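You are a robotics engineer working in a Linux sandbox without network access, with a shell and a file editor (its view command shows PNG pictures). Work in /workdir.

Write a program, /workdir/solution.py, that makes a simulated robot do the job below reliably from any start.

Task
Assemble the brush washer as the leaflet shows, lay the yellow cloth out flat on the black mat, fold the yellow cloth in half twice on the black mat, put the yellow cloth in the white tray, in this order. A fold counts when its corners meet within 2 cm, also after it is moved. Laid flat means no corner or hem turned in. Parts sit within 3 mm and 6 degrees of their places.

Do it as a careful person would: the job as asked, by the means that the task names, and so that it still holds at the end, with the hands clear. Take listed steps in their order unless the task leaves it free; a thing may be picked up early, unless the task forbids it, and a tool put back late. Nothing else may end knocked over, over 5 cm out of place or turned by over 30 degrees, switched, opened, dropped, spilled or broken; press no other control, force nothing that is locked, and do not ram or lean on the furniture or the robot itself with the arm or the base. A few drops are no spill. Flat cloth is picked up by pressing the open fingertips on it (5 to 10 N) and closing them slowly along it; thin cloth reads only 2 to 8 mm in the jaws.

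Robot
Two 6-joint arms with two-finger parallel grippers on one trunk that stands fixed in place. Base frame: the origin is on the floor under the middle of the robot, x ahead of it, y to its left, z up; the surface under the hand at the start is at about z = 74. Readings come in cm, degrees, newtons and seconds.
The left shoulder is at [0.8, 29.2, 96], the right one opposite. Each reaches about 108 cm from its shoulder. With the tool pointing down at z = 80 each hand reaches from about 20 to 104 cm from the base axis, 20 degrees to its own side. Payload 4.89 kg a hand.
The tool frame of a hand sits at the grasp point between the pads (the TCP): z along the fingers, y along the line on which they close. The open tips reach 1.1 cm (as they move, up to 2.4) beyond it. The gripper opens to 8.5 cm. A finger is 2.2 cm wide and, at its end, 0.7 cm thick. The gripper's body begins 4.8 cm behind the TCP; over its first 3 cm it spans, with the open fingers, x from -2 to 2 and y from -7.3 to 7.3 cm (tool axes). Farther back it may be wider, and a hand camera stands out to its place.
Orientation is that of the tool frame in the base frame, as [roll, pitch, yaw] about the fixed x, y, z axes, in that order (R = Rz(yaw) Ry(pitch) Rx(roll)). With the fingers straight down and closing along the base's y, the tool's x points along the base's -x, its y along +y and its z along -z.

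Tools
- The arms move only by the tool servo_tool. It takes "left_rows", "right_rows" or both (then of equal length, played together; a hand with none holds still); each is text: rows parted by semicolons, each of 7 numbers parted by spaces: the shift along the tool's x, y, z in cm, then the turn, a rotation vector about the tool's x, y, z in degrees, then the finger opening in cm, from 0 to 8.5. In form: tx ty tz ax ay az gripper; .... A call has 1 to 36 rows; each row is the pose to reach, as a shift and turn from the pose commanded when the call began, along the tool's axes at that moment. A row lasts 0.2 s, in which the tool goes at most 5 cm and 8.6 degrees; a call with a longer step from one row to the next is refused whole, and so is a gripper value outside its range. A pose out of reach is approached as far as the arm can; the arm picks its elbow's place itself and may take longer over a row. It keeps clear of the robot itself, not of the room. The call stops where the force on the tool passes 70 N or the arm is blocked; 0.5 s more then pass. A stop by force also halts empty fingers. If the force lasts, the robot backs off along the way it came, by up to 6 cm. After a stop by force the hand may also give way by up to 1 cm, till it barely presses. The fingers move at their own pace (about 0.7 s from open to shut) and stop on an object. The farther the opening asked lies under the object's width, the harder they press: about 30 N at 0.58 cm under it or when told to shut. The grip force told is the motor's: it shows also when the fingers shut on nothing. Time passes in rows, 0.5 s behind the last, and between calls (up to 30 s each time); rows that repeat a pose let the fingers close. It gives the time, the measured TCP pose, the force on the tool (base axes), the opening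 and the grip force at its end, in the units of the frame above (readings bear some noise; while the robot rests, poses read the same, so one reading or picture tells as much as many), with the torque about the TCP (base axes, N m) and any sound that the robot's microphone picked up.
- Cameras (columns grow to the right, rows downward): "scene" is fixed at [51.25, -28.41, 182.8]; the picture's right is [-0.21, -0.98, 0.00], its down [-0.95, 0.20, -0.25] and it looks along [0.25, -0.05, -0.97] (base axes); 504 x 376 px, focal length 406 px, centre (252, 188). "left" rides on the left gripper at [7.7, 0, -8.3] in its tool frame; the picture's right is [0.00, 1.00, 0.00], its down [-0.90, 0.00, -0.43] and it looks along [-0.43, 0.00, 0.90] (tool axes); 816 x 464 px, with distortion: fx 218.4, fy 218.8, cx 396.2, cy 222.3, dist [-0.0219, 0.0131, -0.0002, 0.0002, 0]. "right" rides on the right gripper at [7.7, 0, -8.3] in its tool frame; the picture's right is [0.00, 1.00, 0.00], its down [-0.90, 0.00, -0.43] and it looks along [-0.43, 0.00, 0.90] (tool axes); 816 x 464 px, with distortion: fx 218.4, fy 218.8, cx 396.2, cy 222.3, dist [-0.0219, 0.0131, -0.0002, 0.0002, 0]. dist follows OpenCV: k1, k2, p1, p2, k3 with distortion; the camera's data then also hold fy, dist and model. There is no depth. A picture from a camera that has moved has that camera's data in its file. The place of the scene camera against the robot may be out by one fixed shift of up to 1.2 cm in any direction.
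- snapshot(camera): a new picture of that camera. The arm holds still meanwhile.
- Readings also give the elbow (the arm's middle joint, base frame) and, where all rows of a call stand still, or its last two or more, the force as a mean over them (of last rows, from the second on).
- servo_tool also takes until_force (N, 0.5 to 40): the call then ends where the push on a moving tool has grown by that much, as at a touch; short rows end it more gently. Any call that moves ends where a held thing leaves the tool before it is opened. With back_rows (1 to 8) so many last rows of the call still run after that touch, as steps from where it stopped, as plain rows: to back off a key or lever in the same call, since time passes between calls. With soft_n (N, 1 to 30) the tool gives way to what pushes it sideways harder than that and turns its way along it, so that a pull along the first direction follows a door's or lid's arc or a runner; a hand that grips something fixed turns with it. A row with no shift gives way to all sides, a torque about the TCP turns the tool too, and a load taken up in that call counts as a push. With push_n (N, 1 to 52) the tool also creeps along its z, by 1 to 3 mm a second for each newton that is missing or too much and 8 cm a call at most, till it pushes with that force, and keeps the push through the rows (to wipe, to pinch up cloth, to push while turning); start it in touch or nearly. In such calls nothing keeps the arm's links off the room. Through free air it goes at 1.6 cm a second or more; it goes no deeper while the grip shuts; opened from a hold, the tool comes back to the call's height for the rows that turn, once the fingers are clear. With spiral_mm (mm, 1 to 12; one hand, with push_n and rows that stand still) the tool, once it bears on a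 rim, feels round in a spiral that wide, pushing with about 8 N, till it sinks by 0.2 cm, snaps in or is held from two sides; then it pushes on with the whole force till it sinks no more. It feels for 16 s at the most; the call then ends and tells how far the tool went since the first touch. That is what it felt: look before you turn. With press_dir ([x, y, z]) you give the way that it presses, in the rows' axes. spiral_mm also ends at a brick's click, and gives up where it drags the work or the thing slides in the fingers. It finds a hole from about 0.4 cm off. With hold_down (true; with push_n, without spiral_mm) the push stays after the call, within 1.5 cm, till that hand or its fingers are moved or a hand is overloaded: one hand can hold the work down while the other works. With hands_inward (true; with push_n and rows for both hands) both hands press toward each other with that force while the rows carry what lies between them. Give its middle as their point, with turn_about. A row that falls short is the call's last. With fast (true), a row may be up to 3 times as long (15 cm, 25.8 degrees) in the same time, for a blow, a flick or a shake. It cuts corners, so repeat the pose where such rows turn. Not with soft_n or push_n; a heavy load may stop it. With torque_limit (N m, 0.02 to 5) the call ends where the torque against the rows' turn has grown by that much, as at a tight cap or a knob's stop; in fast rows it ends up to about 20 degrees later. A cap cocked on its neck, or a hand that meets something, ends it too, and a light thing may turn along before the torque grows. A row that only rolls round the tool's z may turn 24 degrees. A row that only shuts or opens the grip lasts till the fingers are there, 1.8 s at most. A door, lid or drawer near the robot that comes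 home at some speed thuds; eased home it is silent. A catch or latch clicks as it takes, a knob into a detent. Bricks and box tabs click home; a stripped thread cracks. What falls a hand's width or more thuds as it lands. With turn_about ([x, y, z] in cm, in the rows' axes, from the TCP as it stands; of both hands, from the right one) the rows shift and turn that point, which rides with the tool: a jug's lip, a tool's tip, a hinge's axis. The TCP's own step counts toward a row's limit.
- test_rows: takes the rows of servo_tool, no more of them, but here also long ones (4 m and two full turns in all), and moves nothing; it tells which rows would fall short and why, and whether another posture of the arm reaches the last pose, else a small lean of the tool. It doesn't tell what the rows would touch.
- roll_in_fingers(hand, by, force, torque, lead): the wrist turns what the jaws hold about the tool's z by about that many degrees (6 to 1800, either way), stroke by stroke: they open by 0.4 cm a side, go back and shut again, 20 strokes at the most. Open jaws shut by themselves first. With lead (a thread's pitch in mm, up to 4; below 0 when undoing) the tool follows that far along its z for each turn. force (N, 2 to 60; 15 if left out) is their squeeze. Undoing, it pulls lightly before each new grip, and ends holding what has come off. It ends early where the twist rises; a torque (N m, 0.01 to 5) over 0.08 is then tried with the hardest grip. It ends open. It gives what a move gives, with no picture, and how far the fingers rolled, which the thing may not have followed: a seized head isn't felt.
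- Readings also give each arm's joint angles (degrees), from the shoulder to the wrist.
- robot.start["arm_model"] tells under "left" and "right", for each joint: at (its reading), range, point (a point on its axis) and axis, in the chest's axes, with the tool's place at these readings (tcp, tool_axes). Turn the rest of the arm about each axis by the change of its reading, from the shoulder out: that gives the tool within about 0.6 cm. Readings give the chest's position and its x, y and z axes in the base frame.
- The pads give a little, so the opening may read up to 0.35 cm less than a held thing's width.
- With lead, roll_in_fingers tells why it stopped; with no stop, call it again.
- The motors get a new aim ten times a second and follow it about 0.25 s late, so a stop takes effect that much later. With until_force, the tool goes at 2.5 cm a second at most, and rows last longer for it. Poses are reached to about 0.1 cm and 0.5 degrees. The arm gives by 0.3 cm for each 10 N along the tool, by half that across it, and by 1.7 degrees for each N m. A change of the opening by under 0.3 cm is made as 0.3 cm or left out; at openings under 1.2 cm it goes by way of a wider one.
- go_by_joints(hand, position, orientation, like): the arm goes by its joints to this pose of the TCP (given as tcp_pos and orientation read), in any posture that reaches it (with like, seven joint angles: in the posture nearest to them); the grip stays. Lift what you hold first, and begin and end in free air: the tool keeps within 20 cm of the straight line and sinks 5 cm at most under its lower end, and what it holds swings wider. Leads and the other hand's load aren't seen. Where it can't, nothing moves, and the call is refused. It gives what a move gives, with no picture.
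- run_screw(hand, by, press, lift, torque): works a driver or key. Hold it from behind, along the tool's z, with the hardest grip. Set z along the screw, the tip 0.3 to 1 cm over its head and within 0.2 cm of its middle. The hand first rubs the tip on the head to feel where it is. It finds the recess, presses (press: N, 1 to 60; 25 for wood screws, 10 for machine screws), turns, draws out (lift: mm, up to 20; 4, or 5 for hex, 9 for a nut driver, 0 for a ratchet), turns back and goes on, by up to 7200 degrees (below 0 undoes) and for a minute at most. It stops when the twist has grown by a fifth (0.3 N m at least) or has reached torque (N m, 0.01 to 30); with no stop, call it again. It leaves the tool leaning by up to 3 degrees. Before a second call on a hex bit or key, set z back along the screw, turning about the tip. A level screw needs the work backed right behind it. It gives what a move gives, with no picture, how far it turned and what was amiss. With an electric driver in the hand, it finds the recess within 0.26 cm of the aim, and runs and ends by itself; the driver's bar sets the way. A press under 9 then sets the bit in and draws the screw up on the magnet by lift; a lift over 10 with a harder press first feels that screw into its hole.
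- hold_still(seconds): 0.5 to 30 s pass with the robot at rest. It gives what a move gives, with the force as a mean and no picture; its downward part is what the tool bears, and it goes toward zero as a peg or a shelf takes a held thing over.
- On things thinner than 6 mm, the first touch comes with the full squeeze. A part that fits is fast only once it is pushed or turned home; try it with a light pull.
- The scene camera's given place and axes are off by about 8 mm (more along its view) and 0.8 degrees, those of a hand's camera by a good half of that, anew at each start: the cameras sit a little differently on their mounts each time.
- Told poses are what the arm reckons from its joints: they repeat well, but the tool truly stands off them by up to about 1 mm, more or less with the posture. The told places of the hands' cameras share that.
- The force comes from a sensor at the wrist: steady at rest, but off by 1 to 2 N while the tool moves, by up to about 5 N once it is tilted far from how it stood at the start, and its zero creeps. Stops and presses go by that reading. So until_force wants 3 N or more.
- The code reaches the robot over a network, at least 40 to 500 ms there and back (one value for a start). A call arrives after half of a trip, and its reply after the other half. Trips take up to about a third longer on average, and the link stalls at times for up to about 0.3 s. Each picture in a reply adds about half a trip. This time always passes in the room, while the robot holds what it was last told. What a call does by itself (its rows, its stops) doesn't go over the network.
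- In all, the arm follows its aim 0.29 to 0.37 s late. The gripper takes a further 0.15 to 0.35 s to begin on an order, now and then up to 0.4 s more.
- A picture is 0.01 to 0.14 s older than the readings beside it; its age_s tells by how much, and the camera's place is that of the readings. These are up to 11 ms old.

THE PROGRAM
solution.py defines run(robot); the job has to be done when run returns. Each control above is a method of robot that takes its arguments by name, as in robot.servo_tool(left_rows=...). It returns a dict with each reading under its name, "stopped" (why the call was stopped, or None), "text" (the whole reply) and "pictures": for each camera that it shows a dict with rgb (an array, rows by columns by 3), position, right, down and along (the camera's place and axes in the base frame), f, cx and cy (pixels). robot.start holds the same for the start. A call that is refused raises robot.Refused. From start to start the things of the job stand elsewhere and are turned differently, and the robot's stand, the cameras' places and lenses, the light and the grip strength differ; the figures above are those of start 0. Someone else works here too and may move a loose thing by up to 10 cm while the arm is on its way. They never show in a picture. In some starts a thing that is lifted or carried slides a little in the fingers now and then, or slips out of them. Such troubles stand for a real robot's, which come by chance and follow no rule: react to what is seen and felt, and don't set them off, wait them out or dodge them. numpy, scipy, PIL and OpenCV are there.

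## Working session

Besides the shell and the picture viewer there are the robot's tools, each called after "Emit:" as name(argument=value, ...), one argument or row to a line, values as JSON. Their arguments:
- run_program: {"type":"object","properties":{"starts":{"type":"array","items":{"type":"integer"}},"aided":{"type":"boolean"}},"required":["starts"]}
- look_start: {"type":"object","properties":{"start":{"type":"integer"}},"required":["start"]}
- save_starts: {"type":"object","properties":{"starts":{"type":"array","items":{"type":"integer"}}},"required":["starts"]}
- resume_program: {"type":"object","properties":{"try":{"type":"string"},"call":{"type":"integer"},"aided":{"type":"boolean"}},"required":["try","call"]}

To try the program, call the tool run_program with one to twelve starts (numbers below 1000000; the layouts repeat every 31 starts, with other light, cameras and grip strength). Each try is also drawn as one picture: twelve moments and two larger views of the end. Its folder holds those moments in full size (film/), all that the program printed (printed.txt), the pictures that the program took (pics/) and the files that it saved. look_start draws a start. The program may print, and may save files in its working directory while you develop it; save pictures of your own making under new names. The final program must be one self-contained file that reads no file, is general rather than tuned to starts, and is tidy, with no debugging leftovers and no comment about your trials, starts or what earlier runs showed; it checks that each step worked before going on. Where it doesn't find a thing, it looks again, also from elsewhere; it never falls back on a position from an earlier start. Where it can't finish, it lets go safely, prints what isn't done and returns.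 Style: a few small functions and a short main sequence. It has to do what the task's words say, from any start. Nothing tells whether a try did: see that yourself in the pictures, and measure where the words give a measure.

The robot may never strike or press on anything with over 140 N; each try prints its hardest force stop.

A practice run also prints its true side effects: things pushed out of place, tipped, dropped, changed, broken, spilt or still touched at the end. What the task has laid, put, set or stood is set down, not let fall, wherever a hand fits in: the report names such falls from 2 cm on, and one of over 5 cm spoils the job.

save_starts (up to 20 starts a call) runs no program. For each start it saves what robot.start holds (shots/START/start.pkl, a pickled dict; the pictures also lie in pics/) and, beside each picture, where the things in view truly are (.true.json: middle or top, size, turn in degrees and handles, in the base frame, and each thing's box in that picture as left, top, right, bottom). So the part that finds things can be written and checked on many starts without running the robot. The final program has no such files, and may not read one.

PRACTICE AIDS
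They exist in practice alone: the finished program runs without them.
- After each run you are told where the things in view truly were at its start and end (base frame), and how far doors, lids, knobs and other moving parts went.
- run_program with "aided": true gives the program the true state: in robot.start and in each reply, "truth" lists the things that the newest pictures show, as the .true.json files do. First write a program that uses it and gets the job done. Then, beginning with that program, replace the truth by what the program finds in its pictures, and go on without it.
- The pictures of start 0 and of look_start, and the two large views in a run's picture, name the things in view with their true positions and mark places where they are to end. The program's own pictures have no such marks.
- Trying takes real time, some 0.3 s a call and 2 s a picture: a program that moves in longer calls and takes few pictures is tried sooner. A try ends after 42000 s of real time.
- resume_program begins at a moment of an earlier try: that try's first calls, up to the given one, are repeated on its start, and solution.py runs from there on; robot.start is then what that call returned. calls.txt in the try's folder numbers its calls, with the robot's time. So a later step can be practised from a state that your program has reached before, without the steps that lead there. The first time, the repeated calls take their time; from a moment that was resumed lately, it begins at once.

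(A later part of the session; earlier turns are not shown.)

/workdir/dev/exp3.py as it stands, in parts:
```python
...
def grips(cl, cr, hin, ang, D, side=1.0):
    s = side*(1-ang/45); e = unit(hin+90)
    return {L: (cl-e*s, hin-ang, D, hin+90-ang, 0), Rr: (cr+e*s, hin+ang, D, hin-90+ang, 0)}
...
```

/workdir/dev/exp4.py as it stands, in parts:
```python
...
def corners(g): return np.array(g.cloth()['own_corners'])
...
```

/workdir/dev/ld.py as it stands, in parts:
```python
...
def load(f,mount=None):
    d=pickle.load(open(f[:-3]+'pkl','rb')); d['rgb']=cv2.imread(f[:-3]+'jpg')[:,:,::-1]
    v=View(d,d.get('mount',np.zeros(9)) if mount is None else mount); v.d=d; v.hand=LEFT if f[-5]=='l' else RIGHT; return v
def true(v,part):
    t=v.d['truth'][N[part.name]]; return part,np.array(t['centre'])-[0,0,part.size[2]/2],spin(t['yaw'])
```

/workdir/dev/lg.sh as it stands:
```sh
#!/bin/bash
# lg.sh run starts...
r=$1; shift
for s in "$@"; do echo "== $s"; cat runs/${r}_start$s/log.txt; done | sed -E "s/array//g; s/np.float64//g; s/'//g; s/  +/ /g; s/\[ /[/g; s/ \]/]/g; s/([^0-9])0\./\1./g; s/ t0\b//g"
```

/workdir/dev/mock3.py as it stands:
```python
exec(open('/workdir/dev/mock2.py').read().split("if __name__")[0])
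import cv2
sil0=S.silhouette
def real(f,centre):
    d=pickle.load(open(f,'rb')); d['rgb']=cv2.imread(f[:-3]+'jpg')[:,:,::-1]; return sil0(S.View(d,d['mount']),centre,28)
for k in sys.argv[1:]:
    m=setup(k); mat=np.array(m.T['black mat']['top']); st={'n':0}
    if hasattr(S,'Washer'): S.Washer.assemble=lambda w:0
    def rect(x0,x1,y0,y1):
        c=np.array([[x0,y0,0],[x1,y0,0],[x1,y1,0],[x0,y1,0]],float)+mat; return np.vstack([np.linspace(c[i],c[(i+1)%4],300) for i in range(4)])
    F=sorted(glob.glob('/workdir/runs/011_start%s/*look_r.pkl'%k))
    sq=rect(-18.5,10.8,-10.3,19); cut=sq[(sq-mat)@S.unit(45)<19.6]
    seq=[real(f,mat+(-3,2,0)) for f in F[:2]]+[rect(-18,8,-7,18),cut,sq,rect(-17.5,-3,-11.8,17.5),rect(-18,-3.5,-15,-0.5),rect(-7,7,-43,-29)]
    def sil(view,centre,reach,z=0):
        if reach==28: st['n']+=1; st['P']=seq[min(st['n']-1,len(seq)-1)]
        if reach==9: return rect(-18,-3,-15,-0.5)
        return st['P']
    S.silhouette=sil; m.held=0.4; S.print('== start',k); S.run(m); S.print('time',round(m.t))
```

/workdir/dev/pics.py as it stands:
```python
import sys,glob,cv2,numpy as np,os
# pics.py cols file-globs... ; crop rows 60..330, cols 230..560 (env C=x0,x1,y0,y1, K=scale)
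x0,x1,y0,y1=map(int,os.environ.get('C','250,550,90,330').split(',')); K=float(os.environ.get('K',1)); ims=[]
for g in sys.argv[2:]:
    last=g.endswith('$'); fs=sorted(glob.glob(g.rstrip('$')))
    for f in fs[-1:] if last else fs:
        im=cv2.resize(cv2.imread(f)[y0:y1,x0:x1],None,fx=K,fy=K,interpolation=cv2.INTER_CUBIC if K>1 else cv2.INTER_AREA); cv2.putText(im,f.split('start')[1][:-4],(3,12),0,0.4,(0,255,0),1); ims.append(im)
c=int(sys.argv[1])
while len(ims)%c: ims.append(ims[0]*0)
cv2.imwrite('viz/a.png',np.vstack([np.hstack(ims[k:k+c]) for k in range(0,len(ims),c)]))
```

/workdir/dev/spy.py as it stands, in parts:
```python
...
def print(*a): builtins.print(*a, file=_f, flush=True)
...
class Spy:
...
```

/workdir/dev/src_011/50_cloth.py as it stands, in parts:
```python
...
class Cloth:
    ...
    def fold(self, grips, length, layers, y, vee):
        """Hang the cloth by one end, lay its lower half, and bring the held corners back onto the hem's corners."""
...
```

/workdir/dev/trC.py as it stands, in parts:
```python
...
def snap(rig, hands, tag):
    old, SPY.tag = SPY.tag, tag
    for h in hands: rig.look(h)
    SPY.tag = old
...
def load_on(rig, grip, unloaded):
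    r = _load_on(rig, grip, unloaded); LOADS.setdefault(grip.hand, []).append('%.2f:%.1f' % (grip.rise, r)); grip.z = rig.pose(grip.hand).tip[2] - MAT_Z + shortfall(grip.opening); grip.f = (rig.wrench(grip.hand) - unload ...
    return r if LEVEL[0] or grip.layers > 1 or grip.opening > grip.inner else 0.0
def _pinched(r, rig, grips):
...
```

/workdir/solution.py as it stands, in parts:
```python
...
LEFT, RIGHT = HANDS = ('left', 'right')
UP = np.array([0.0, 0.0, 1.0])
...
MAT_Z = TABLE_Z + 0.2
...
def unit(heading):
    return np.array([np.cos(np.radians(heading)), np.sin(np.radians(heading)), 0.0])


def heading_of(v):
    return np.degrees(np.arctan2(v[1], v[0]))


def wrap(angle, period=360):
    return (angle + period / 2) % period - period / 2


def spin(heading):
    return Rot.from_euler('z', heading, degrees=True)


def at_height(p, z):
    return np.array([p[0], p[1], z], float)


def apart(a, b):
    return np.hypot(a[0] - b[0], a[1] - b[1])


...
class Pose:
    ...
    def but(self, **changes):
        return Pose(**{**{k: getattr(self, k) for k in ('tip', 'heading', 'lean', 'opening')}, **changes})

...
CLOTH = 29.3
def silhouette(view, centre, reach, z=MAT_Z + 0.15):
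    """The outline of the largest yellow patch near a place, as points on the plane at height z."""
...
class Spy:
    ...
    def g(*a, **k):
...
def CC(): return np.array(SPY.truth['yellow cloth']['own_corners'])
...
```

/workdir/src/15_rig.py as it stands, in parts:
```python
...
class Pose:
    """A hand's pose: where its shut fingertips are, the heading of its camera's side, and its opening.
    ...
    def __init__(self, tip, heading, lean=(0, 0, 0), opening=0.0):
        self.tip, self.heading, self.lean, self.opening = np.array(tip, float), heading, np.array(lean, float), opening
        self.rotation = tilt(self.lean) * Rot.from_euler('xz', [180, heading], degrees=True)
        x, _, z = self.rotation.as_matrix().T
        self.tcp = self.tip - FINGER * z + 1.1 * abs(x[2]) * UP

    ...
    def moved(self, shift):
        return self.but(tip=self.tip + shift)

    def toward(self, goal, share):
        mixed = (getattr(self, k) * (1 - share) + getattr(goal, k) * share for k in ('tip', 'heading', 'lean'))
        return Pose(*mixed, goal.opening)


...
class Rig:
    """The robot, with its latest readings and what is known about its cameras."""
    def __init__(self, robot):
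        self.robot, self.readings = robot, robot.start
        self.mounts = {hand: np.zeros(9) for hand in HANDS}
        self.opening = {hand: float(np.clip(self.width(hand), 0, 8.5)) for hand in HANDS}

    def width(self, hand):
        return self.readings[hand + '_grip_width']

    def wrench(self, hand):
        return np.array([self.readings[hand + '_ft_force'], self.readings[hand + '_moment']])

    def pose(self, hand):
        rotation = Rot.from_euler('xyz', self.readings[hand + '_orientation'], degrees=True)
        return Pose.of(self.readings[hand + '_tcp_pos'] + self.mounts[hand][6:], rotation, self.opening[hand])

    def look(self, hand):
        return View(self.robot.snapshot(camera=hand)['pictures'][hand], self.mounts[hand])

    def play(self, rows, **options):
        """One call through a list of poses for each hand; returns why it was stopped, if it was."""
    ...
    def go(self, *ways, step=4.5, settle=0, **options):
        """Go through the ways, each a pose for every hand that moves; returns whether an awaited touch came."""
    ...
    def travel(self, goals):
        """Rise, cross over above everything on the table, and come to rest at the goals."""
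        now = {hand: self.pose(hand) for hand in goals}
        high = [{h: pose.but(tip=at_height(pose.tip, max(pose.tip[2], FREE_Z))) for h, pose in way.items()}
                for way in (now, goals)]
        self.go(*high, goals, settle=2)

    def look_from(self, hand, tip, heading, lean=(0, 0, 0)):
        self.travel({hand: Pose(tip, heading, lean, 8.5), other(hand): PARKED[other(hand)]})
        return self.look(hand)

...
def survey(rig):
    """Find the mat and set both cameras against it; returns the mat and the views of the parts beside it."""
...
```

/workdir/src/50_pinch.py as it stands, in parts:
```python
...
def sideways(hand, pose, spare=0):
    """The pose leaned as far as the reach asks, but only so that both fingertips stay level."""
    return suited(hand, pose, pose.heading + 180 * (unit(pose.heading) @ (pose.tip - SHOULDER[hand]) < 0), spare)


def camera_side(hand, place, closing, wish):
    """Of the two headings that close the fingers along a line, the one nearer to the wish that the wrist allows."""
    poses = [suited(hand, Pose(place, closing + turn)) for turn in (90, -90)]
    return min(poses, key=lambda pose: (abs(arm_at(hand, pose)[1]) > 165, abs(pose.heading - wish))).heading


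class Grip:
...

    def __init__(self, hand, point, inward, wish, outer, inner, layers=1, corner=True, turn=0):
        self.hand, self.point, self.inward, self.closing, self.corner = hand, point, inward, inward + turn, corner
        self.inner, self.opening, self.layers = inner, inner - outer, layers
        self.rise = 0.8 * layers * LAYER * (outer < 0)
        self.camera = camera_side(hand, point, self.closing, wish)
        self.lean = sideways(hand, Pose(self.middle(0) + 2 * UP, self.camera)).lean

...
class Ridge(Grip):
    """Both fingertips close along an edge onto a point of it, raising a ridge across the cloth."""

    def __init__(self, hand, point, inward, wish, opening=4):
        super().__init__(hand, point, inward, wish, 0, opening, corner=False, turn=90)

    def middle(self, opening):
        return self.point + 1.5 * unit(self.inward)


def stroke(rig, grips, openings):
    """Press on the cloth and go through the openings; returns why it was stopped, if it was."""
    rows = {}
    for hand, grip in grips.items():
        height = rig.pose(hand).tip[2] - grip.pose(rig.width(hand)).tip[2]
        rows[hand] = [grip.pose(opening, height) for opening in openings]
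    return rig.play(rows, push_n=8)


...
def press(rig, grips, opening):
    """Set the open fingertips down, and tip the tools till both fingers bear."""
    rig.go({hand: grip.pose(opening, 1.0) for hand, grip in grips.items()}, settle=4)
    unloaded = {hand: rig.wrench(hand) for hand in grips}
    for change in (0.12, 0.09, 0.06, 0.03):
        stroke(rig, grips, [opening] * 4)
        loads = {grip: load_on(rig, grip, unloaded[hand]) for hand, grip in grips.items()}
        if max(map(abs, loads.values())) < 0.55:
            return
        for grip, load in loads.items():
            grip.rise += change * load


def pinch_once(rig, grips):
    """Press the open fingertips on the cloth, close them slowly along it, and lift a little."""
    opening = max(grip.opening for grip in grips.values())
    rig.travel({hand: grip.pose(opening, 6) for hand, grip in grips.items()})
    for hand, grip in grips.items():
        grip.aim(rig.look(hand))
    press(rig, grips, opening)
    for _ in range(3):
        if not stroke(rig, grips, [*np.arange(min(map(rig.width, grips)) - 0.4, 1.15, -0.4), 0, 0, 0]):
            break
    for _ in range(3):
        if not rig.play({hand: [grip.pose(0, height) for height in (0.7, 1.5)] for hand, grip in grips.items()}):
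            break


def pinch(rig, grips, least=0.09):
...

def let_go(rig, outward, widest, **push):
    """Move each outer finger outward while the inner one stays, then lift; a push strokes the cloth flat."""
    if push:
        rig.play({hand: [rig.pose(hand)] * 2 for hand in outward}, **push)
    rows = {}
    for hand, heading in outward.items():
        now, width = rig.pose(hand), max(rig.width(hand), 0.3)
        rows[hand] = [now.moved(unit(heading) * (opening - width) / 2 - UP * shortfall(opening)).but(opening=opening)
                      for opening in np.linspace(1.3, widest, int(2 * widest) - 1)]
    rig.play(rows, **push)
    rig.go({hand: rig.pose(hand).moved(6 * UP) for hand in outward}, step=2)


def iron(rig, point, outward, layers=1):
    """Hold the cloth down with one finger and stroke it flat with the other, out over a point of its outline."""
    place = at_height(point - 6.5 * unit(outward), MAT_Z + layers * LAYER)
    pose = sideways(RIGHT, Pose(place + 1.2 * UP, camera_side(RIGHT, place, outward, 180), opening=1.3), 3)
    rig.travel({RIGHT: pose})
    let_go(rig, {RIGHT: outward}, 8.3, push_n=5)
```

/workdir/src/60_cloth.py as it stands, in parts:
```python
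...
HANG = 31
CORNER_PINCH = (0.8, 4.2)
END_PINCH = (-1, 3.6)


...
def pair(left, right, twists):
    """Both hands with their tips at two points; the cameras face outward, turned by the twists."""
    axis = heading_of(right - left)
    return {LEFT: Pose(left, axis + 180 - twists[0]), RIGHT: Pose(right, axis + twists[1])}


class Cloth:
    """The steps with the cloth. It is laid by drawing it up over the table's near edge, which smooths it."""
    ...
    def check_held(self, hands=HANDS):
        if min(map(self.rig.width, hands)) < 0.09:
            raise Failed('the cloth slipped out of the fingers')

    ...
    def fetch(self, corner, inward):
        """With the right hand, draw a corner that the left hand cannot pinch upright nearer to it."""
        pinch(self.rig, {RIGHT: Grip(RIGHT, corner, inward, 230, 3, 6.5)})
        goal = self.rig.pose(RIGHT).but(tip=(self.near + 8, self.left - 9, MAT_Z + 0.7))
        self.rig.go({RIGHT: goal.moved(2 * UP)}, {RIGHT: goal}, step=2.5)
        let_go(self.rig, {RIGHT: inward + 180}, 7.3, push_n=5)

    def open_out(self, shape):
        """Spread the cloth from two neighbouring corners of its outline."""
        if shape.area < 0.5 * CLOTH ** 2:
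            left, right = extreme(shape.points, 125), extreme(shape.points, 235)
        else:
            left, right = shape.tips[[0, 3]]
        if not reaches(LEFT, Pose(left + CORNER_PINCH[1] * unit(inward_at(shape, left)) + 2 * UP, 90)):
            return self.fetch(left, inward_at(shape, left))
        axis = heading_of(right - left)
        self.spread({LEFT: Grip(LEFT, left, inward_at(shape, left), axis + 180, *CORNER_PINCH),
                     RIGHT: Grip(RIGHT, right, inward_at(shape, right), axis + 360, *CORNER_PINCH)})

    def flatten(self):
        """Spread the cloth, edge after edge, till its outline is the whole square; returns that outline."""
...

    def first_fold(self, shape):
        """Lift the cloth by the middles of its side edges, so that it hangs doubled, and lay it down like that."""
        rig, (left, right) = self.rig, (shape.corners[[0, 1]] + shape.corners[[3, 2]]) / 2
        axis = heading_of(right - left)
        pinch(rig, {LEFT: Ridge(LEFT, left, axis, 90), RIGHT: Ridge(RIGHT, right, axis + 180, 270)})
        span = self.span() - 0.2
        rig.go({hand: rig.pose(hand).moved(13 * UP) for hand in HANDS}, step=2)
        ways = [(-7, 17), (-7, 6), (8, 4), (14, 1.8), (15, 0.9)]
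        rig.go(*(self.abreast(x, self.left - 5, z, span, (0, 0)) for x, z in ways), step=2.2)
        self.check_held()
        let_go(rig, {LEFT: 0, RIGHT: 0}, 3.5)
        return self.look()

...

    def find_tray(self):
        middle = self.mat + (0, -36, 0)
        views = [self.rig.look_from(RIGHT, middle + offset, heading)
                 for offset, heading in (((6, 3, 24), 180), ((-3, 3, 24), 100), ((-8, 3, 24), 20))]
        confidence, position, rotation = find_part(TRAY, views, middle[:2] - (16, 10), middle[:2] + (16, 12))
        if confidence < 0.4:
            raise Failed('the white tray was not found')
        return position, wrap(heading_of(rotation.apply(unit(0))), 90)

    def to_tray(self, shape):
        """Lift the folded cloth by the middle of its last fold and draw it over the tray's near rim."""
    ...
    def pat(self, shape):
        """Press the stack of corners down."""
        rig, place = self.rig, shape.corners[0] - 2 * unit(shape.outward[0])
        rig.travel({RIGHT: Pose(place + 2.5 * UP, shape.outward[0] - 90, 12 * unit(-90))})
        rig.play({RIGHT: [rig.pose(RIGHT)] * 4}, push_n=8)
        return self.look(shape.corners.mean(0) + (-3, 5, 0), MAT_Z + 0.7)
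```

```bash
cd /workdir; cp -r src dev/src_012; python3 - <<'E'
import re
p=open('src/50_pinch.py').read()
p=p.replace('''    def __init__(self, hand, point, inward, wish, outer, inner, layers=1, corner=True, turn=0):''','''    def __init__(self, hand, point, inward, wish, outer=-1, inner=3.2, layers=1, corner=True, turn=0, lean=0):''')
p=p.replace('''sideways(hand, Pose(self.middle(0) + 2 * UP, self.camera)).lean''','''sideways(hand, Pose(self.middle(0) + 2 * UP, self.camera, lean * unit(inward))).lean''')
p=p.replace('''    def __init__(self, hand, point, inward, wish, opening=4):
        super().__init__(hand, point, inward, wish, 0, opening, corner=False, turn=90)

    def middle(self, opening):
        return self.point + 1.5 * unit(self.inward)
''','''    def __init__(self, hand, point, inward, wish, layers=1, lean=0, inset=1.5):
        self.inset = inset
        super().__init__(hand, point, inward, wish, 0, 4, layers, corner=False, turn=90, lean=lean)

    def middle(self, opening):
        return self.point + self.inset * unit(self.inward)
''')
p=p.replace('''    unloaded = {hand: rig.wrench(hand) for hand in grips}
    for change''','''    unloaded = {hand: rig.wrench(hand) for hand in grips}
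    stroke(rig, grips, [opening] * 4)
    for change''')
p=p.replace('''        stroke(rig, grips, [opening] * 4)
        loads''','''        stroke(rig, grips, [opening] * 3)
        loads''')
p=p.replace('''    rig.travel({hand: grip.pose(opening, 6) for hand, grip in grips.items()})
''','''    rig.travel({hand: grip.pose(opening).backed(6) for hand, grip in grips.items()})
''')
p=p.replace('''    pose = sideways(RIGHT, Pose(place + 1.2 * UP, camera_side(RIGHT, place, outward, 180), opening=1.3), 3)
    rig.travel({RIGHT: pose})
''','''    pose = Pose(place + 1.2 * UP, camera_side(RIGHT, place, outward, 180), 0.8 * unit(outward), 1.3)
    rig.travel({RIGHT: sideways(RIGHT, pose, 3)})
    rig.play({RIGHT: [rig.pose(RIGHT)] * 4}, push_n=5)
''')
open('src/50_pinch.py','w').write(p)
p=open('src/15_rig.py').read()
p=p.replace('''    def toward(self, goal''','''    def backed(self, distance):
        return self.moved(self.rotation.apply([0, 0, -distance]))

    def toward(self, goal''')
open('src/15_rig.py','w').write(p)

p=open('src/60_cloth.py').read()
p=p.replace('''CORNER_PINCH = (0.8, 4.2)
END_PINCH = (-1, 3.6)
''','''LEDGE, TIP_IN, VEE = 1.0, 1.4, 18
''')
p=p.replace('''    """Both hands with their tips at two points; the cameras face outward, turned by the twists."""
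    axis = heading_of(right - left)
    return {LEFT: Pose(left, axis + 180 - twists[0]), RIGHT: Pose(right, axis + twists[1])}''','''    """Both hands with their tips at two points and their wrists apart; the cameras face outward, turned by the twists."""
    axis = heading_of(right - left)
    lean = 1.2 * max(25 - apart(left, right), 0) * unit(axis)
    return {LEFT: Pose(left, axis + 180 - twists[0], lean), RIGHT: Pose(right, axis + twists[1], -lean)}''')
p=p.replace("corner, inward, 230, 3, 6.5)","corner, inward, 230)").replace("inward + 180}, 7.3, push_n=5)","inward + 180}, 4, push_n=5)")
p=p.replace("CORNER_PINCH[1]","3").replace(", *CORNER_PINCH","")
a=p.index("    def first_fold"); b=p.index("    def find_tray")
p=p[:a]+'''    def fold(self, grips):
        """Lift the cloth by both ends of its middle line, so that it hangs doubled, and lay it down like that."""
        rig = self.rig
        pinch(rig, grips)
        held = {hand: rig.pose(hand) for hand in HANDS}
        start = held[LEFT].tip
        turn = wrap(-90 - heading_of(held[RIGHT].tip - start))

        def hands(left, share=1):
            swing = spin(share * turn)
            return {hand: Pose(left + swing.apply(pose.tip - start) * (0.99, 0.99, 0), pose.heading + share * turn,
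                               swing.apply(pose.lean)) for hand, pose in held.items()}

        ways = [np.array([self.near + x, self.left - 5, MAT_Z + z]) for x, z in ((-7, 17), (-7, 6), (8, 4), (14, 2), (15, 1))]
        top = at_height(start, ways[0][2])
        rig.go(*(hands(top + (ways[0] - top) * share, share) for share in (0, 0.25, 0.5, 0.75)), *map(hands, ways), step=2.2)
        self.check_held()
        let_go(rig, {LEFT: 0, RIGHT: 0}, 3.5)
        return self.look()

    def first_fold(self, shape):
        """Fold so that the lower layer stands out a little, where fingers can get at it."""
        left, right = (shape.corners[[0, 1]] + shape.corners[[3, 2]] - LEDGE * unit(shape.turn)) / 2
        axis = heading_of(right - left)
        return self.fold({LEFT: Ridge(LEFT, left, axis, 90), RIGHT: Ridge(RIGHT, right, axis + 180, 270)})

    def second_fold(self, shape):
        near, far = (shape.corners[[0, 3]] + shape.corners[[1, 2]]) / 2
        axis = heading_of(far - near)
        return self.fold({LEFT: Ridge(LEFT, near, axis, 180, 1, VEE, TIP_IN), RIGHT: Ridge(RIGHT, far, axis + 180, 180, 2, VEE)})

'''+p[b:]
p=p.replace('''        rig.play({RIGHT: [rig.pose(RIGHT)] * 4}, push_n=8)''','''        rig.play({RIGHT: [rig.pose(RIGHT)] * 14}, push_n=8)
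        rig.go({RIGHT: rig.pose(RIGHT).moved(4 * UP)}, step=1)''')
open('src/60_cloth.py','w').write(p)
t=open('dev/trC.py').read()
t=re.sub(r"trace\(Cloth, 'hem'.*\n","",t).replace("return r if LEVEL[0] or grip.layers > 1 or grip.opening > grip.inner else 0.0","return r")
open('dev/trC.py','w').write(t)
E
cat > dev/res.sh <<'E'
#!/bin/bash
# res.sh body.py : build a resume program; MOUNTS by start id taken from the given runs
python3 - "$@" <<'P'
import sys,glob,pickle,numpy as np
M={}
for r in sys.argv[2:]:
    s=int(r.split('start')[1]); m={}
    for h in('left','right'): m[h]=pickle.load(open(sorted(glob.glob('runs/%s/*_%s.pkl'%(r,h[0])))[-1],'rb'))['mount'].round(4).tolist()
    d=[pickle.load(open(f,'rb')) for f in sorted(glob.glob('runs/%s/*.pkl'%r))]
    M[s]=(m,[x['readings'][h+'_tcp_pos'] for x in d for h in ['right']])
src=''.join(open(f).read() for f in sorted(glob.glob('src/[0-6]*.py'))+['dev/spy.py','dev/trC.py'])
src+='''
MOUNTS = %r
def resumed(robot):
    global SPY; SPY = Spy(robot); rig = Rig(SPY); p = np.array(robot.start['right_tcp_pos'])
    s = min(MOUNTS, key=lambda s: np.linalg.norm(np.array(MOUNTS[s][1]) - p, axis=1).min()); print('start', s)
    for h in HANDS:
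        rig.mounts[h][:] = MOUNTS[s][0][h]
        if rig.width(h) < 1.1: rig.opening[h] = 0
    return s, rig, Cloth(rig, np.array([83.8 if s == 23 else 78.8, -37.7 if s in (14, 19, 22, 30) else -32.7, 0]))
''' % M
open('solution.py','w').write(src+open(sys.argv[1]).read())
P
E
cat > dev/r1.py <<'E'
def side(cloth, shape):
    SPY.tag = 'side'; cloth.rig.look_from(RIGHT, at_height(shape.corners[0] + (4, -5, 0), MAT_Z + 4), 135); cloth.rig.look_from(RIGHT, at_height(shape.corners[0] + (-1, 1, 0) , MAT_Z + 3), 135, 25 * unit(-45))
def run(robot):
    s, rig, cloth = resumed(robot)
    try:
        shape = cloth.first_fold(cloth.look()); shape = cloth.second_fold(shape); side(cloth, shape)
    except Failed as e: print('GAVE UP', e)
    except Exception: print('CRASH', traceback.format_exc()[-400:])
E
cat > dev/expD.py <<'E'
def run(robot):
    global SPY; SPY = Spy(robot); rig = Rig(SPY)
    try:
        mat, views = survey(rig); cloth = Cloth(rig, mat)
        try: shape = cloth.flatten()
        except Failed as e: print('GAVE UP', e); shape = cloth.look()
        if shape.area > 0.9*CLOTH**2: shape = cloth.first_fold(shape); shape = cloth.second_fold(shape); shape = cloth.to_tray(shape); cloth.pat(shape)
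    except Failed as e: print('GAVE UP', e)
    except Exception: print('CRASH', traceback.format_exc()[-400:])
E
cat src/[0-6]*.py dev/spy.py dev/trC.py dev/expD.py > solution.py; python3 dev/mock3.py 14 24 2>&1 | tail -5; grep '!!\|Trying\|CRASH\|GAVE\|time\|==' /tmp/mock/log.txt; grep -n "" /dev/null; python3 - <<'E'
import json,glob
for s in (14,24,23,0):
    for f in glob.glob('/workdir/shots/%d/pics/*scene*.true.json'%s):
        print(s,[t for t in json.load(open(f))['things'] if 'mat' in t['name']][0].get('top'))
E
```

```text
== start 14
!! left {'stretch81.7@[ 75. -22.  78.]', 'stretch81.5@[ 75. -22.  78.]', 'stretch81.3@[ 75. -22.  78.]'} [ 75.3 -21.5  77.6] t 224
time 321
== start 24
time 303
14 [78.8, -37.7, 74.2]
24 [78.8, -32.7, 74.2]
23 [83.8, -32.7, 74.2]
0 [78.8, -32.7, 74.2]
```

```bash
cd /workdir; bash dev/res.sh dev/r1.py 012_start14 012_start24; python3 -m py_compile solution.py
```

```text
(no output)
```

Emit:
resume_program(
  try="012_start24",
  call=68,
  aided=true,
)

```text
start 24: the program ran to its end; ended at 202 s after 46 calls; force stops 0; side effects: none; picture: runs/013_start24/film.png
truly, at the start (base frame, cm): brush washer base middle [62.8, -8.1, 75.1], turned -179.0 degrees; rinsing tank middle [79.1, -2.5, 76.2], turned -82.0 degrees; scrubbing plate middle [69.9, 11.1, 76.9], turned 108.0 degrees; notched brush rest middle [69.4, 0.4, 76.0], turned 97.0 degrees; yellow cloth middle [79.3, -35.6, 76.0], its own corners [[78.9, -32.8, 74.6], [84.4, -36.6, 74.3], [73.1, -44.7, 74.3], [66.3, -28.5, 74.4]], 33% lying open; black mat top [78.8, -32.7, 74.2], turned -90.0 degrees; white tray top [81.8, -70.2, 74.4], turned -83.0 degrees; white tray middle [81.8, -70.2, 75.0], turned -83.0 degrees
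truly, at the end (base frame, cm): brush washer base middle [62.8, -8.1, 75.1], turned -179.0 degrees; rinsing tank middle [79.1, -2.5, 76.2], turned -82.0 degrees; scrubbing plate middle [69.9, 11.1, 76.9], turned 108.0 degrees; notched brush rest middle [69.4, 0.4, 76.0], turned 97.0 degrees; yellow cloth middle [66.7, -26.8, 74.9], its own corners [[62.1, -15.9, 74.3], [61.3, -16.3, 75.3], [56.2, -37.2, 74.2], [56.4, -30.7, 74.7]], 37% lying open; black mat top [78.8, -32.7, 74.2], turned -90.0 degrees; white tray top [81.8, -70.2, 74.4], turned -83.0 degrees
```

```bash
cd /workdir; ls runs | tail -3
```

```text
012_start4
012_start6
013_start24
```

```bash
cd /workdir; bash dev/lg.sh 013 24 | cut -c1-230; C=230,560,90,330 K=1 python3 dev/pics.py 4 'runs/013_start24/00[7-9]*.jpg' 'runs/013_start24/01*.jpg'; ls runs/013_start24/*.jpg | cut -d/ -f3 | tr '\n' ' '
```

```text
== 24
start 24
#2 t123 look open 1.00 area 1.03 sides [29.2 29.8 30. 29.8] miss [.2 .3 .5 -.] true [.1 .5 .9 .6] z [.1 1. 1.2 .7] [0 1 2 3]
#10 t142 pinch_once l w.23 (.00:-.2 z.14 f9 l0) | r w.29 (.00:-.3 z.27 f8 l0)
 rel => | => 
#22 t159 look open .50 area .52 sides [30.6 14.8 30. 14.8] z [.3 1.3 .1 .6] PAIRS 3-0[-1.6 -.9 .3] 1.9 1-2[-.2 1.4 1.2] 1.9
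#30 t178 pinch_once l w.20 (.00:-.4 z.14 f8 l18) | r w.20 (.00:.5 z.28 f10 l18)
 rel => | => 
#42 t196 look open .37 area .36 sides [27. 22.6 14.6 13.5] z [.1 1.1 . .5] PAIRS 1-0[-.8 -.4 1.] 1.3 3-2[.2 6.5 .5] 6.5
000_look_r.jpg 001_pinch_l.jpg 002_pinch_r.jpg 003_up_l.jpg 004_up_r.jpg 005_laid_l.jpg 006_laid_r.jpg 007_rel_l.jpg 008_rel_r.jpg 009_look_r.jpg 010_pinch_l.jpg 011_pinch_r.jpg 012_up_l.jpg 013_up_r.jpg 014_laid_l.jpg 015_laid_r.jpg 016_rel_l.jpg 017_rel_r.jpg 018_look_r.jpg 019_side_r.jpg 020_side_r.jpg 
```

View /workdir/viz/a.png

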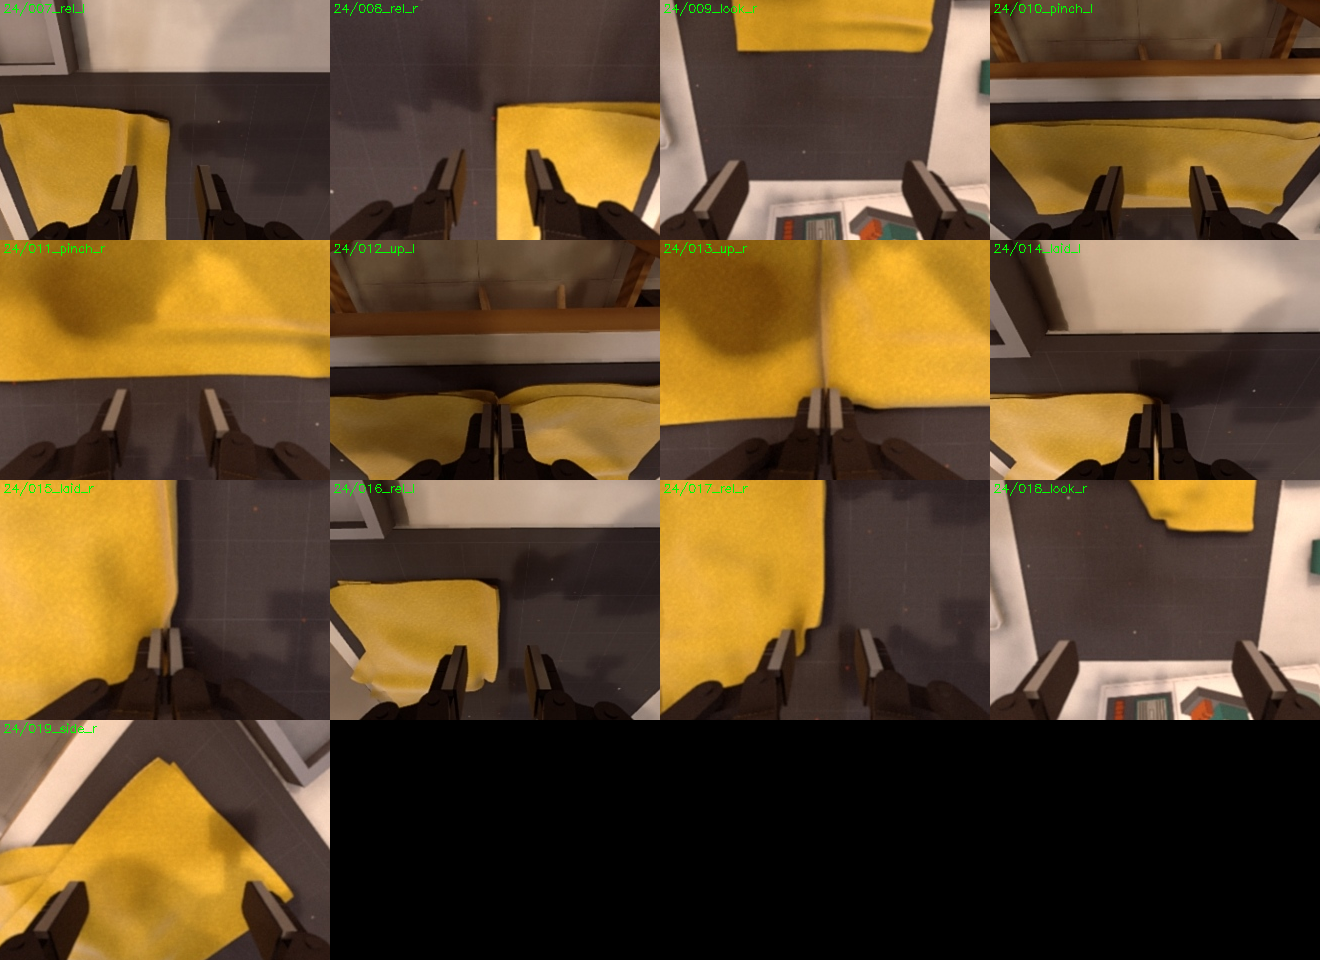

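```bash
cd /workdir; C=290,510,180,300 K=3 python3 dev/pics.py 2 'runs/013_start24/00[3-6]*.jpg' 'runs/013_start24/01[02]*.jpg'
```

```text
(no output)
```

View /workdir/viz/a.png

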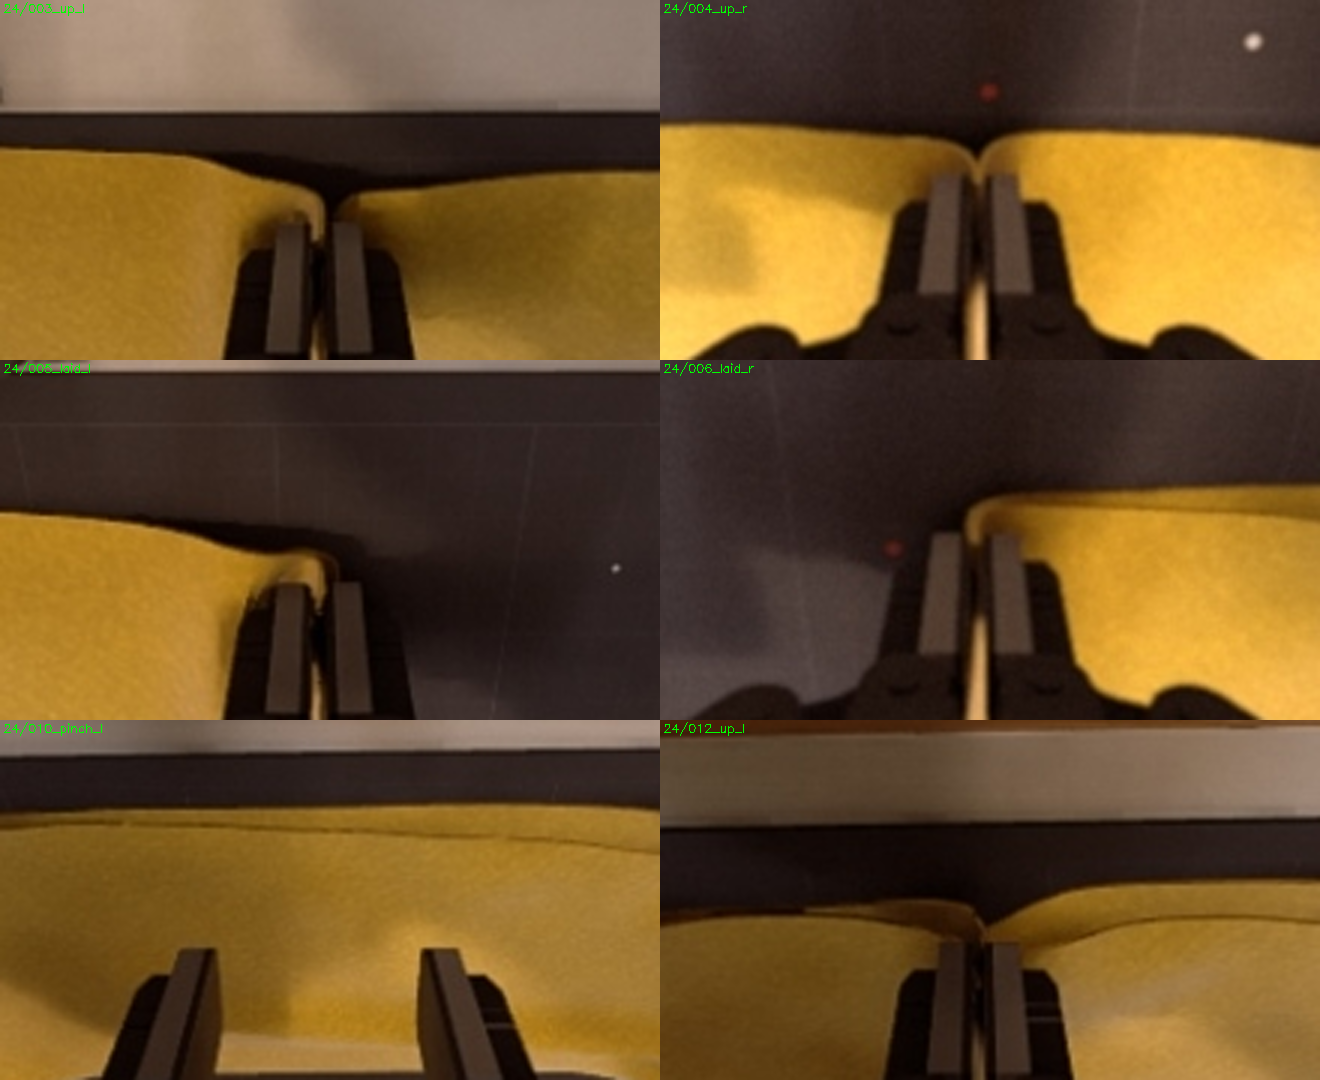

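```bash
cd /workdir; python3 - <<'E'
p=open('src/60_cloth.py').read()
p=p.replace("LEDGE, TIP_IN, VEE = 1.0, 1.4, 18","VEE, TENT, BITE = 18, 3.5, 2.0")
p=p.replace('''    def fold(self, grips):
        """Lift the cloth by both ends of its middle line, so that it hangs doubled, and lay it down like that."""
        rig = self.rig
        pinch(rig, grips)
''','''    def fold(self, tail):
        """Lift the cloth by both ends of its middle line, so that it hangs doubled, and lay it down like that."""
        rig = self.rig
''')
p=p.replace("((-7, 17), (-7, 6), (8, 4), (14, 2), (15, 1))]","\n                ((-7, tail + 4.5), (-7, 6), (tail - 4.5, 4), (tail + 1.5, 2), (tail + 2.5, 1))]")
a=p.index("    def first_fold"); b=p.index("    def find_tray")
p=p[:a]+'''    def first_fold(self, shape):
        left, right = (shape.corners[[0, 1]] + shape.corners[[3, 2]]) / 2
        axis = heading_of(right - left)
        pinch(self.rig, {LEFT: Ridge(LEFT, left, axis, 90), RIGHT: Ridge(RIGHT, right, axis + 180, 270)})
        return self.fold(CLOTH / 2 - 2)

    def second_fold(self, shape):
        """A pinch takes only the upper layer; but the lower one rises with it, so a deeper grip then takes both."""
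        rig, (near, far) = self.rig, (shape.corners[[0, 3]] + shape.corners[[1, 2]]) / 2
        axis = heading_of(far - near)
        grips = {LEFT: Ridge(LEFT, near, axis, 180, 2, VEE), RIGHT: Ridge(RIGHT, far, axis + 180, 180, 2, VEE)}
        pinch(rig, grips)
        rig.go({hand: grip.pose(0, TENT) for hand, grip in grips.items()}, step=0.7)
        for hand, grip in grips.items():
            grip_deeper(rig, hand, BITE)
        return self.fold(CLOTH / 2 - 2 - BITE)

'''+p[b:]
open('src/60_cloth.py','w').write(p)
p=open('src/50_pinch.py').read()
p=p.replace('''def let_go(''','''def grip_deeper(rig, hand, depth):
    """Open the fingers, lower them over the ridge that they held and shut them again."""
    pose = rig.pose(hand)
    rig.play({hand: [pose.but(opening=opening) for opening in (1.5, 3, 4.5, 4.5)]})
    rig.go({hand: pose.moved(-depth * UP).but(opening=4.5)}, step=0.7)
    rig.play({hand: [pose.moved(-depth * UP).but(opening=opening) for opening in (3.7, 2.9, 2.1, 1.3, 0, 0, 0)]})


def let_go(''')
open('src/50_pinch.py','w').write(p)
E
cat >> dev/trC.py <<'E'
_deeper = grip_deeper
def grip_deeper(rig, hand, depth):
    snap(rig, [hand], 'tent'); w = rig.width(hand); _deeper(rig, hand, depth); snap(rig, [hand], 'deep'); print('#%d deeper %s w%.2f -> %.2f' % (SPY.n, hand[0], w, rig.width(hand)))
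E
bash dev/res.sh dev/r1.py 012_start14 012_start24; python3 -m py_compile solution.py
```

```text
(no output)
```

Emit:
resume_program(
  try="012_start24",
  call=68,
  aided=true,
)

```text
start 24: the program ran to its end; ended at 219 s after 58 calls; force stops 0; side effects: none; picture: runs/014_start24/film.png
truly, at the start (base frame, cm): brush washer base middle [62.8, -8.1, 75.1], turned -179.0 degrees; rinsing tank middle [79.1, -2.5, 76.2], turned -82.0 degrees; scrubbing plate middle [69.9, 11.1, 76.9], turned 108.0 degrees; notched brush rest middle [69.4, 0.4, 76.0], turned 97.0 degrees; yellow cloth middle [79.3, -35.6, 76.0], its own corners [[78.9, -32.8, 74.6], [84.4, -36.6, 74.3], [73.1, -44.7, 74.3], [66.3, -28.5, 74.4]], 33% lying open; black mat top [78.8, -32.7, 74.2], turned -90.0 degrees; white tray top [81.8, -70.2, 74.4], turned -83.0 degrees; white tray middle [81.8, -70.2, 75.0], turned -83.0 degrees
truly, at the end (base frame, cm): brush washer base middle [62.8, -8.1, 75.1], turned -179.0 degrees; rinsing tank middle [79.1, -2.5, 76.2], turned -82.0 degrees; scrubbing plate middle [69.9, 11.1, 76.9], turned 108.0 degrees; notched brush rest middle [69.4, 0.4, 76.0], turned 97.0 degrees; yellow cloth middle [67.6, -23.1, 74.6], its own corners [[61.6, -16.1, 74.3], [60.8, -16.2, 75.6], [59.2, -17.5, 74.7], [59.2, -17.9, 74.3]], 27% lying open; black mat top [78.8, -32.7, 74.2], turned -90.0 degrees; white tray top [81.8, -70.2, 74.4], turned -83.0 degrees
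```

```bash
cd /workdir; bash dev/lg.sh 014 24 | cut -c1-230; C=260,540,140,310 K=1.5 python3 dev/pics.py 3 'runs/014_start24/01[2-9]*.jpg' 'runs/014_start24/02[0-3]*.jpg'
```

```text
== 24
start 24
#2 t123 look open 1.00 area 1.03 sides [29.1 29.8 29.9 29.8] miss [.2 .3 .5 -.] true [.1 .5 .9 .6] z [.1 1. 1.2 .7] [0 1 2 3]
#10 t142 pinch_once l w.29 (.00:.3 z.14 f8 l0) | r w.23 (.00:.5 z.25 f8 l0)
 rel => | => 
#22 t159 look open .51 area .52 sides [30. 15. 29.4 14.7] z [.6 1.3 .1 .5] PAIRS 0-3[-.4 -.1 .1] .4 1-2[-.3 .6 1.2] 1.4
#31 t180 pinch_once l w.20 (.00:.3 .04:.5 z.19 f9 l18) | r w.29 (.00:-1.0 -.12:.2 z.18 f10 l18)
#39 deeper l w.20 -> .32
#44 deeper r w.29 -> .32
 rel z [.1 1.4 .5 .1] SPREAD 3.0 xy 3.0 [[1.4, .8], [.6, .7], [-1.0, -.6], [-1.0, -1.0]]
#54 t213 look open .27 area .27 sides [15. 14.7 15.2 16.5] z [.1 1.4 .5 .1] SPREAD 3.0 xy 3.0 [[1.4, .8], [.6, .7], [-1.0, -.6], [-1.0, -1.0]]
```

View /workdir/viz/a.png

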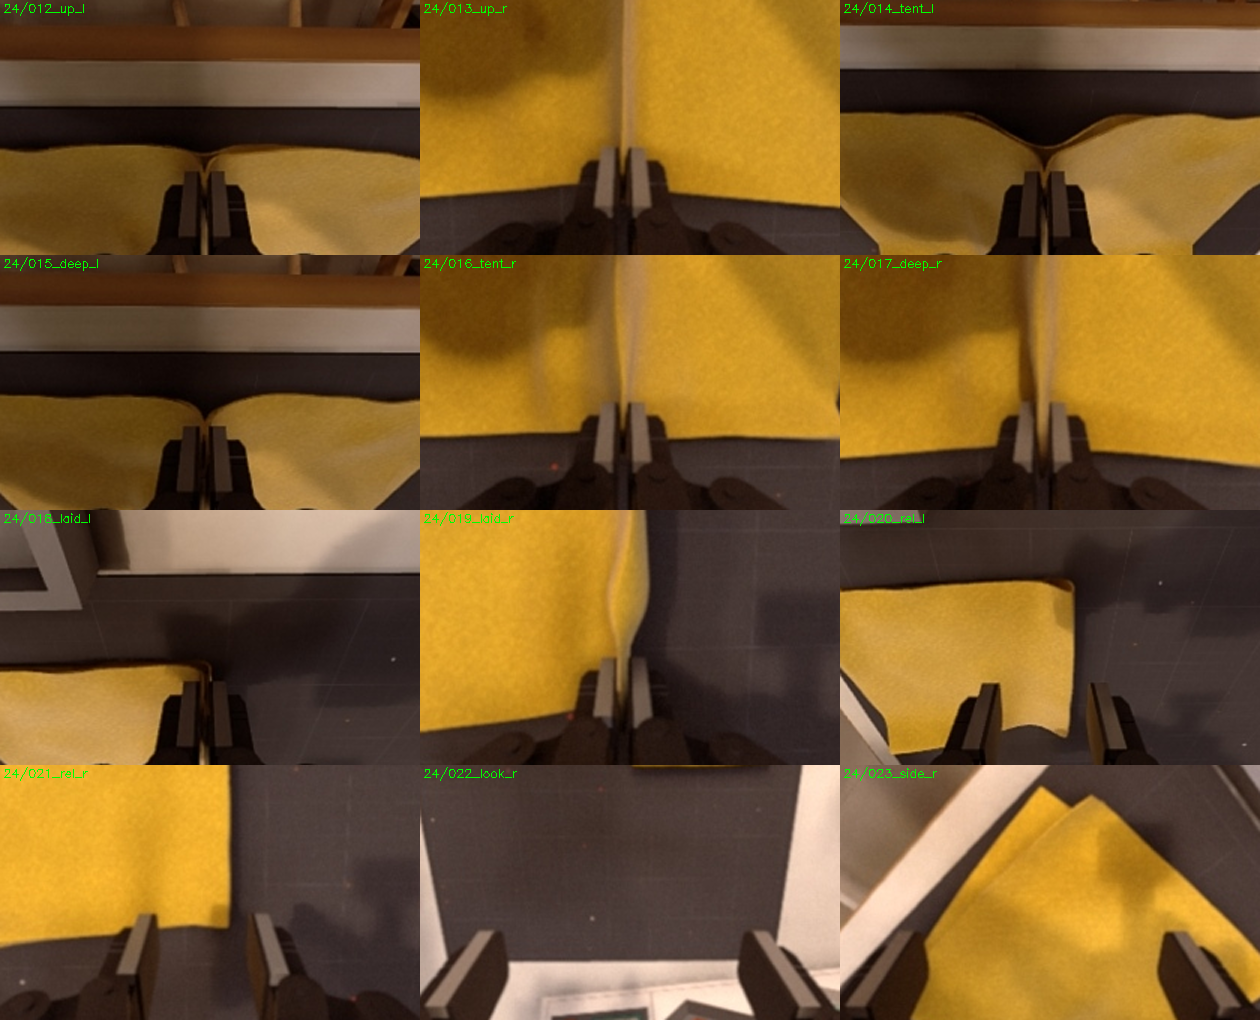

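```bash
cd /workdir; cat > dev/r2.py <<'E'
def side(cloth, shape):
    SPY.tag = 'side'; cloth.rig.look_from(RIGHT, at_height(shape.corners[0] + (4, -5, 0), MAT_Z + 4), 135)
def show(tag): print(tag, (CC() - (0, 0, MAT_Z)).round(1).tolist())
def second(cloth, shape):
    rig, (near, far) = cloth.rig, (shape.corners[[0, 3]] + shape.corners[[1, 2]]) / 2
    axis = heading_of(far - near); g = Ridge(RIGHT, far, axis + 180, 180, 2, VEE); show('before')
    pinch(rig, {RIGHT: g})
    for d, h in ((0, 1.5), (2, 2.5), (4, 3), (6, 3)):
        l = Ridge(LEFT, near + d * unit(axis), axis, 180, 2, VEE)
        rig.go({RIGHT: g.pose(0, h).moved(d * unit(axis))}, step=0.7); rig.travel({LEFT: l.pose(6).backed(6)}) if d == 0 else rig.go({LEFT: l.pose(6).backed(6)}); snap(rig, [LEFT], 'drag'); show('drag %d' % d)
    snap(rig, [RIGHT], 'drag')
    pts = silhouette(rig.look(LEFT), l.point, 9); rel = pts - l.point; m = abs(abs(rel @ unit(axis + 90)) - 5.5) < 1; m &= abs(rel @ unit(axis)) < 5
    l.point = l.point + np.median(rel[m] @ unit(axis)) * unit(axis); print('edge', np.median(rel[m] @ unit(axis)))
    rig.go({LEFT: l.pose(6, 0.7)}, step=1); snap(rig, [LEFT], 'low')
    rig.play({LEFT: [l.pose(o, 0.7) for o in (5.3, 4.6, 3.9, 3.2, 2.5, 1.8, 1.2, 0, 0, 0)]}); snap(rig, [LEFT], 'shut'); print('w', rig.width(LEFT)); show('shut')
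    return cloth.fold(CLOTH / 2 - 2.5)
def run(robot):
    s, rig, cloth = resumed(robot)
    try:
        shape = second(cloth, cloth.look()); side(cloth, shape)
    except Failed as e: print('GAVE UP', e)
    except Exception: print('CRASH', traceback.format_exc()[-400:])
E
bash dev/res.sh dev/r2.py 012_start14 012_start24; python3 -m py_compile solution.py; sed -n '88,92p' runs/014_start24/calls.txt
```

```text
88 154.9 s snapshot
89 159.2 s servo_tool
90 159.3 s snapshot
91 163.4 s servo_tool
92 163.5 s snapshot
```

Emit:
resume_program(
  try="014_start24",
  call=90,
  aided=true,
)

```text
start 24: the program ran to its end; ended at 227 s after 41 calls; force stops 0; side effects: none; picture: runs/015_start24/film.png
truly, at the start (base frame, cm): brush washer base middle [62.8, -8.1, 75.1], turned -179.0 degrees; rinsing tank middle [79.1, -2.5, 76.2], turned -82.0 degrees; scrubbing plate middle [69.9, 11.1, 76.9], turned 108.0 degrees; notched brush rest middle [69.4, 0.4, 76.0], turned 97.0 degrees; yellow cloth middle [79.3, -35.6, 76.0], its own corners [[78.9, -32.8, 74.6], [84.4, -36.6, 74.3], [73.1, -44.7, 74.3], [66.3, -28.5, 74.4]], 33% lying open; black mat top [78.8, -32.7, 74.2], turned -90.0 degrees; white tray top [81.8, -70.2, 74.4], turned -83.0 degrees; white tray middle [81.8, -70.2, 75.0], turned -83.0 degrees
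truly, at the end (base frame, cm): brush washer base middle [62.8, -8.1, 75.1], turned -179.0 degrees; rinsing tank middle [79.1, -2.5, 76.2], turned -82.0 degrees; scrubbing plate middle [69.9, 11.1, 76.9], turned 108.0 degrees; notched brush rest middle [69.4, 0.4, 76.0], turned 97.0 degrees; yellow cloth middle [69.4, -21.6, 74.6], its own corners [[65.0, -13.2, 74.3], [64.7, -13.6, 76.1], [63.8, -13.4, 74.9], [64.0, -13.4, 74.3]], 26% lying open; black mat top [78.8, -32.7, 74.2], turned -90.0 degrees; white tray top [81.8, -70.2, 74.4], turned -83.0 degrees; brush washer leaflet middle [111.2, -19.9, 87.3], turned -84.0 degrees
```

```bash
cd /workdir; bash dev/lg.sh 015 24 | cut -c1-230; C=260,540,140,310 K=1.5 python3 dev/pics.py 3 'runs/015_start24/00[3-7]*.jpg' 'runs/015_start24/009*.jpg' 'runs/015_start24/01[01]*.jpg' 'runs/015_start24/*side*.jpg'
```

```text
== 24
start 24
#2 t161 look open .51 area .52 sides [29.9 15. 29.6 14.7] z [.6 1.3 .1 .5] PAIRS 0-3[-.4 -.1 .1] .4 1-2[-.3 .6 1.2] 1.4
before [[60.7, -15.4, .6], [60.9, -44.3, 1.3], [61.2, -44.9, .1], [61.1, -15.3, .5]]
#10 t178 pinch_once r w.43 (.00:-.9 -.11:.2 z.21 f9 l18)
drag 0 [[62.3, -15.5, .7], [62.4, -43.9, 1.4], [62.5, -44.6, .1], [62.5, -15.4, .6]]
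drag 2 [[63.0, -16.8, .7], [63.2, -42.5, 1.4], [63.2, -43.3, .1], [63.0, -16.5, .6]]
drag 4 [[64.1, -18.1, .7], [64.3, -41.2, 1.4], [64.2, -42.0, .1], [64.1, -17.8, .6]]
drag 6 [[65.2, -19.2, .7], [65.5, -40.2, 1.4], [65.4, -41.0, .1], [65.1, -18.8, .6]]
edge -.6979113280831949
w .49
shut [[64.9, -20.2, .6], [65.2, -39.0, 1.4], [65.1, -39.8, .1], [64.8, -19.9, .6]]
 rel z [.1 1.9 .7 .1] SPREAD 1.9 xy 1.2 [[.6, .2], [.3, -.2], [-.6, -.0], [-.4, -.0]]
#39 t224 look open .26 area .26 sides [15. 15. 14.9 15.1] z [.1 1.9 .7 .1] SPREAD 1.9 xy 1.2 [[.6, .2], [.3, -.2], [-.6, -.0], [-.4, -.0]]
```

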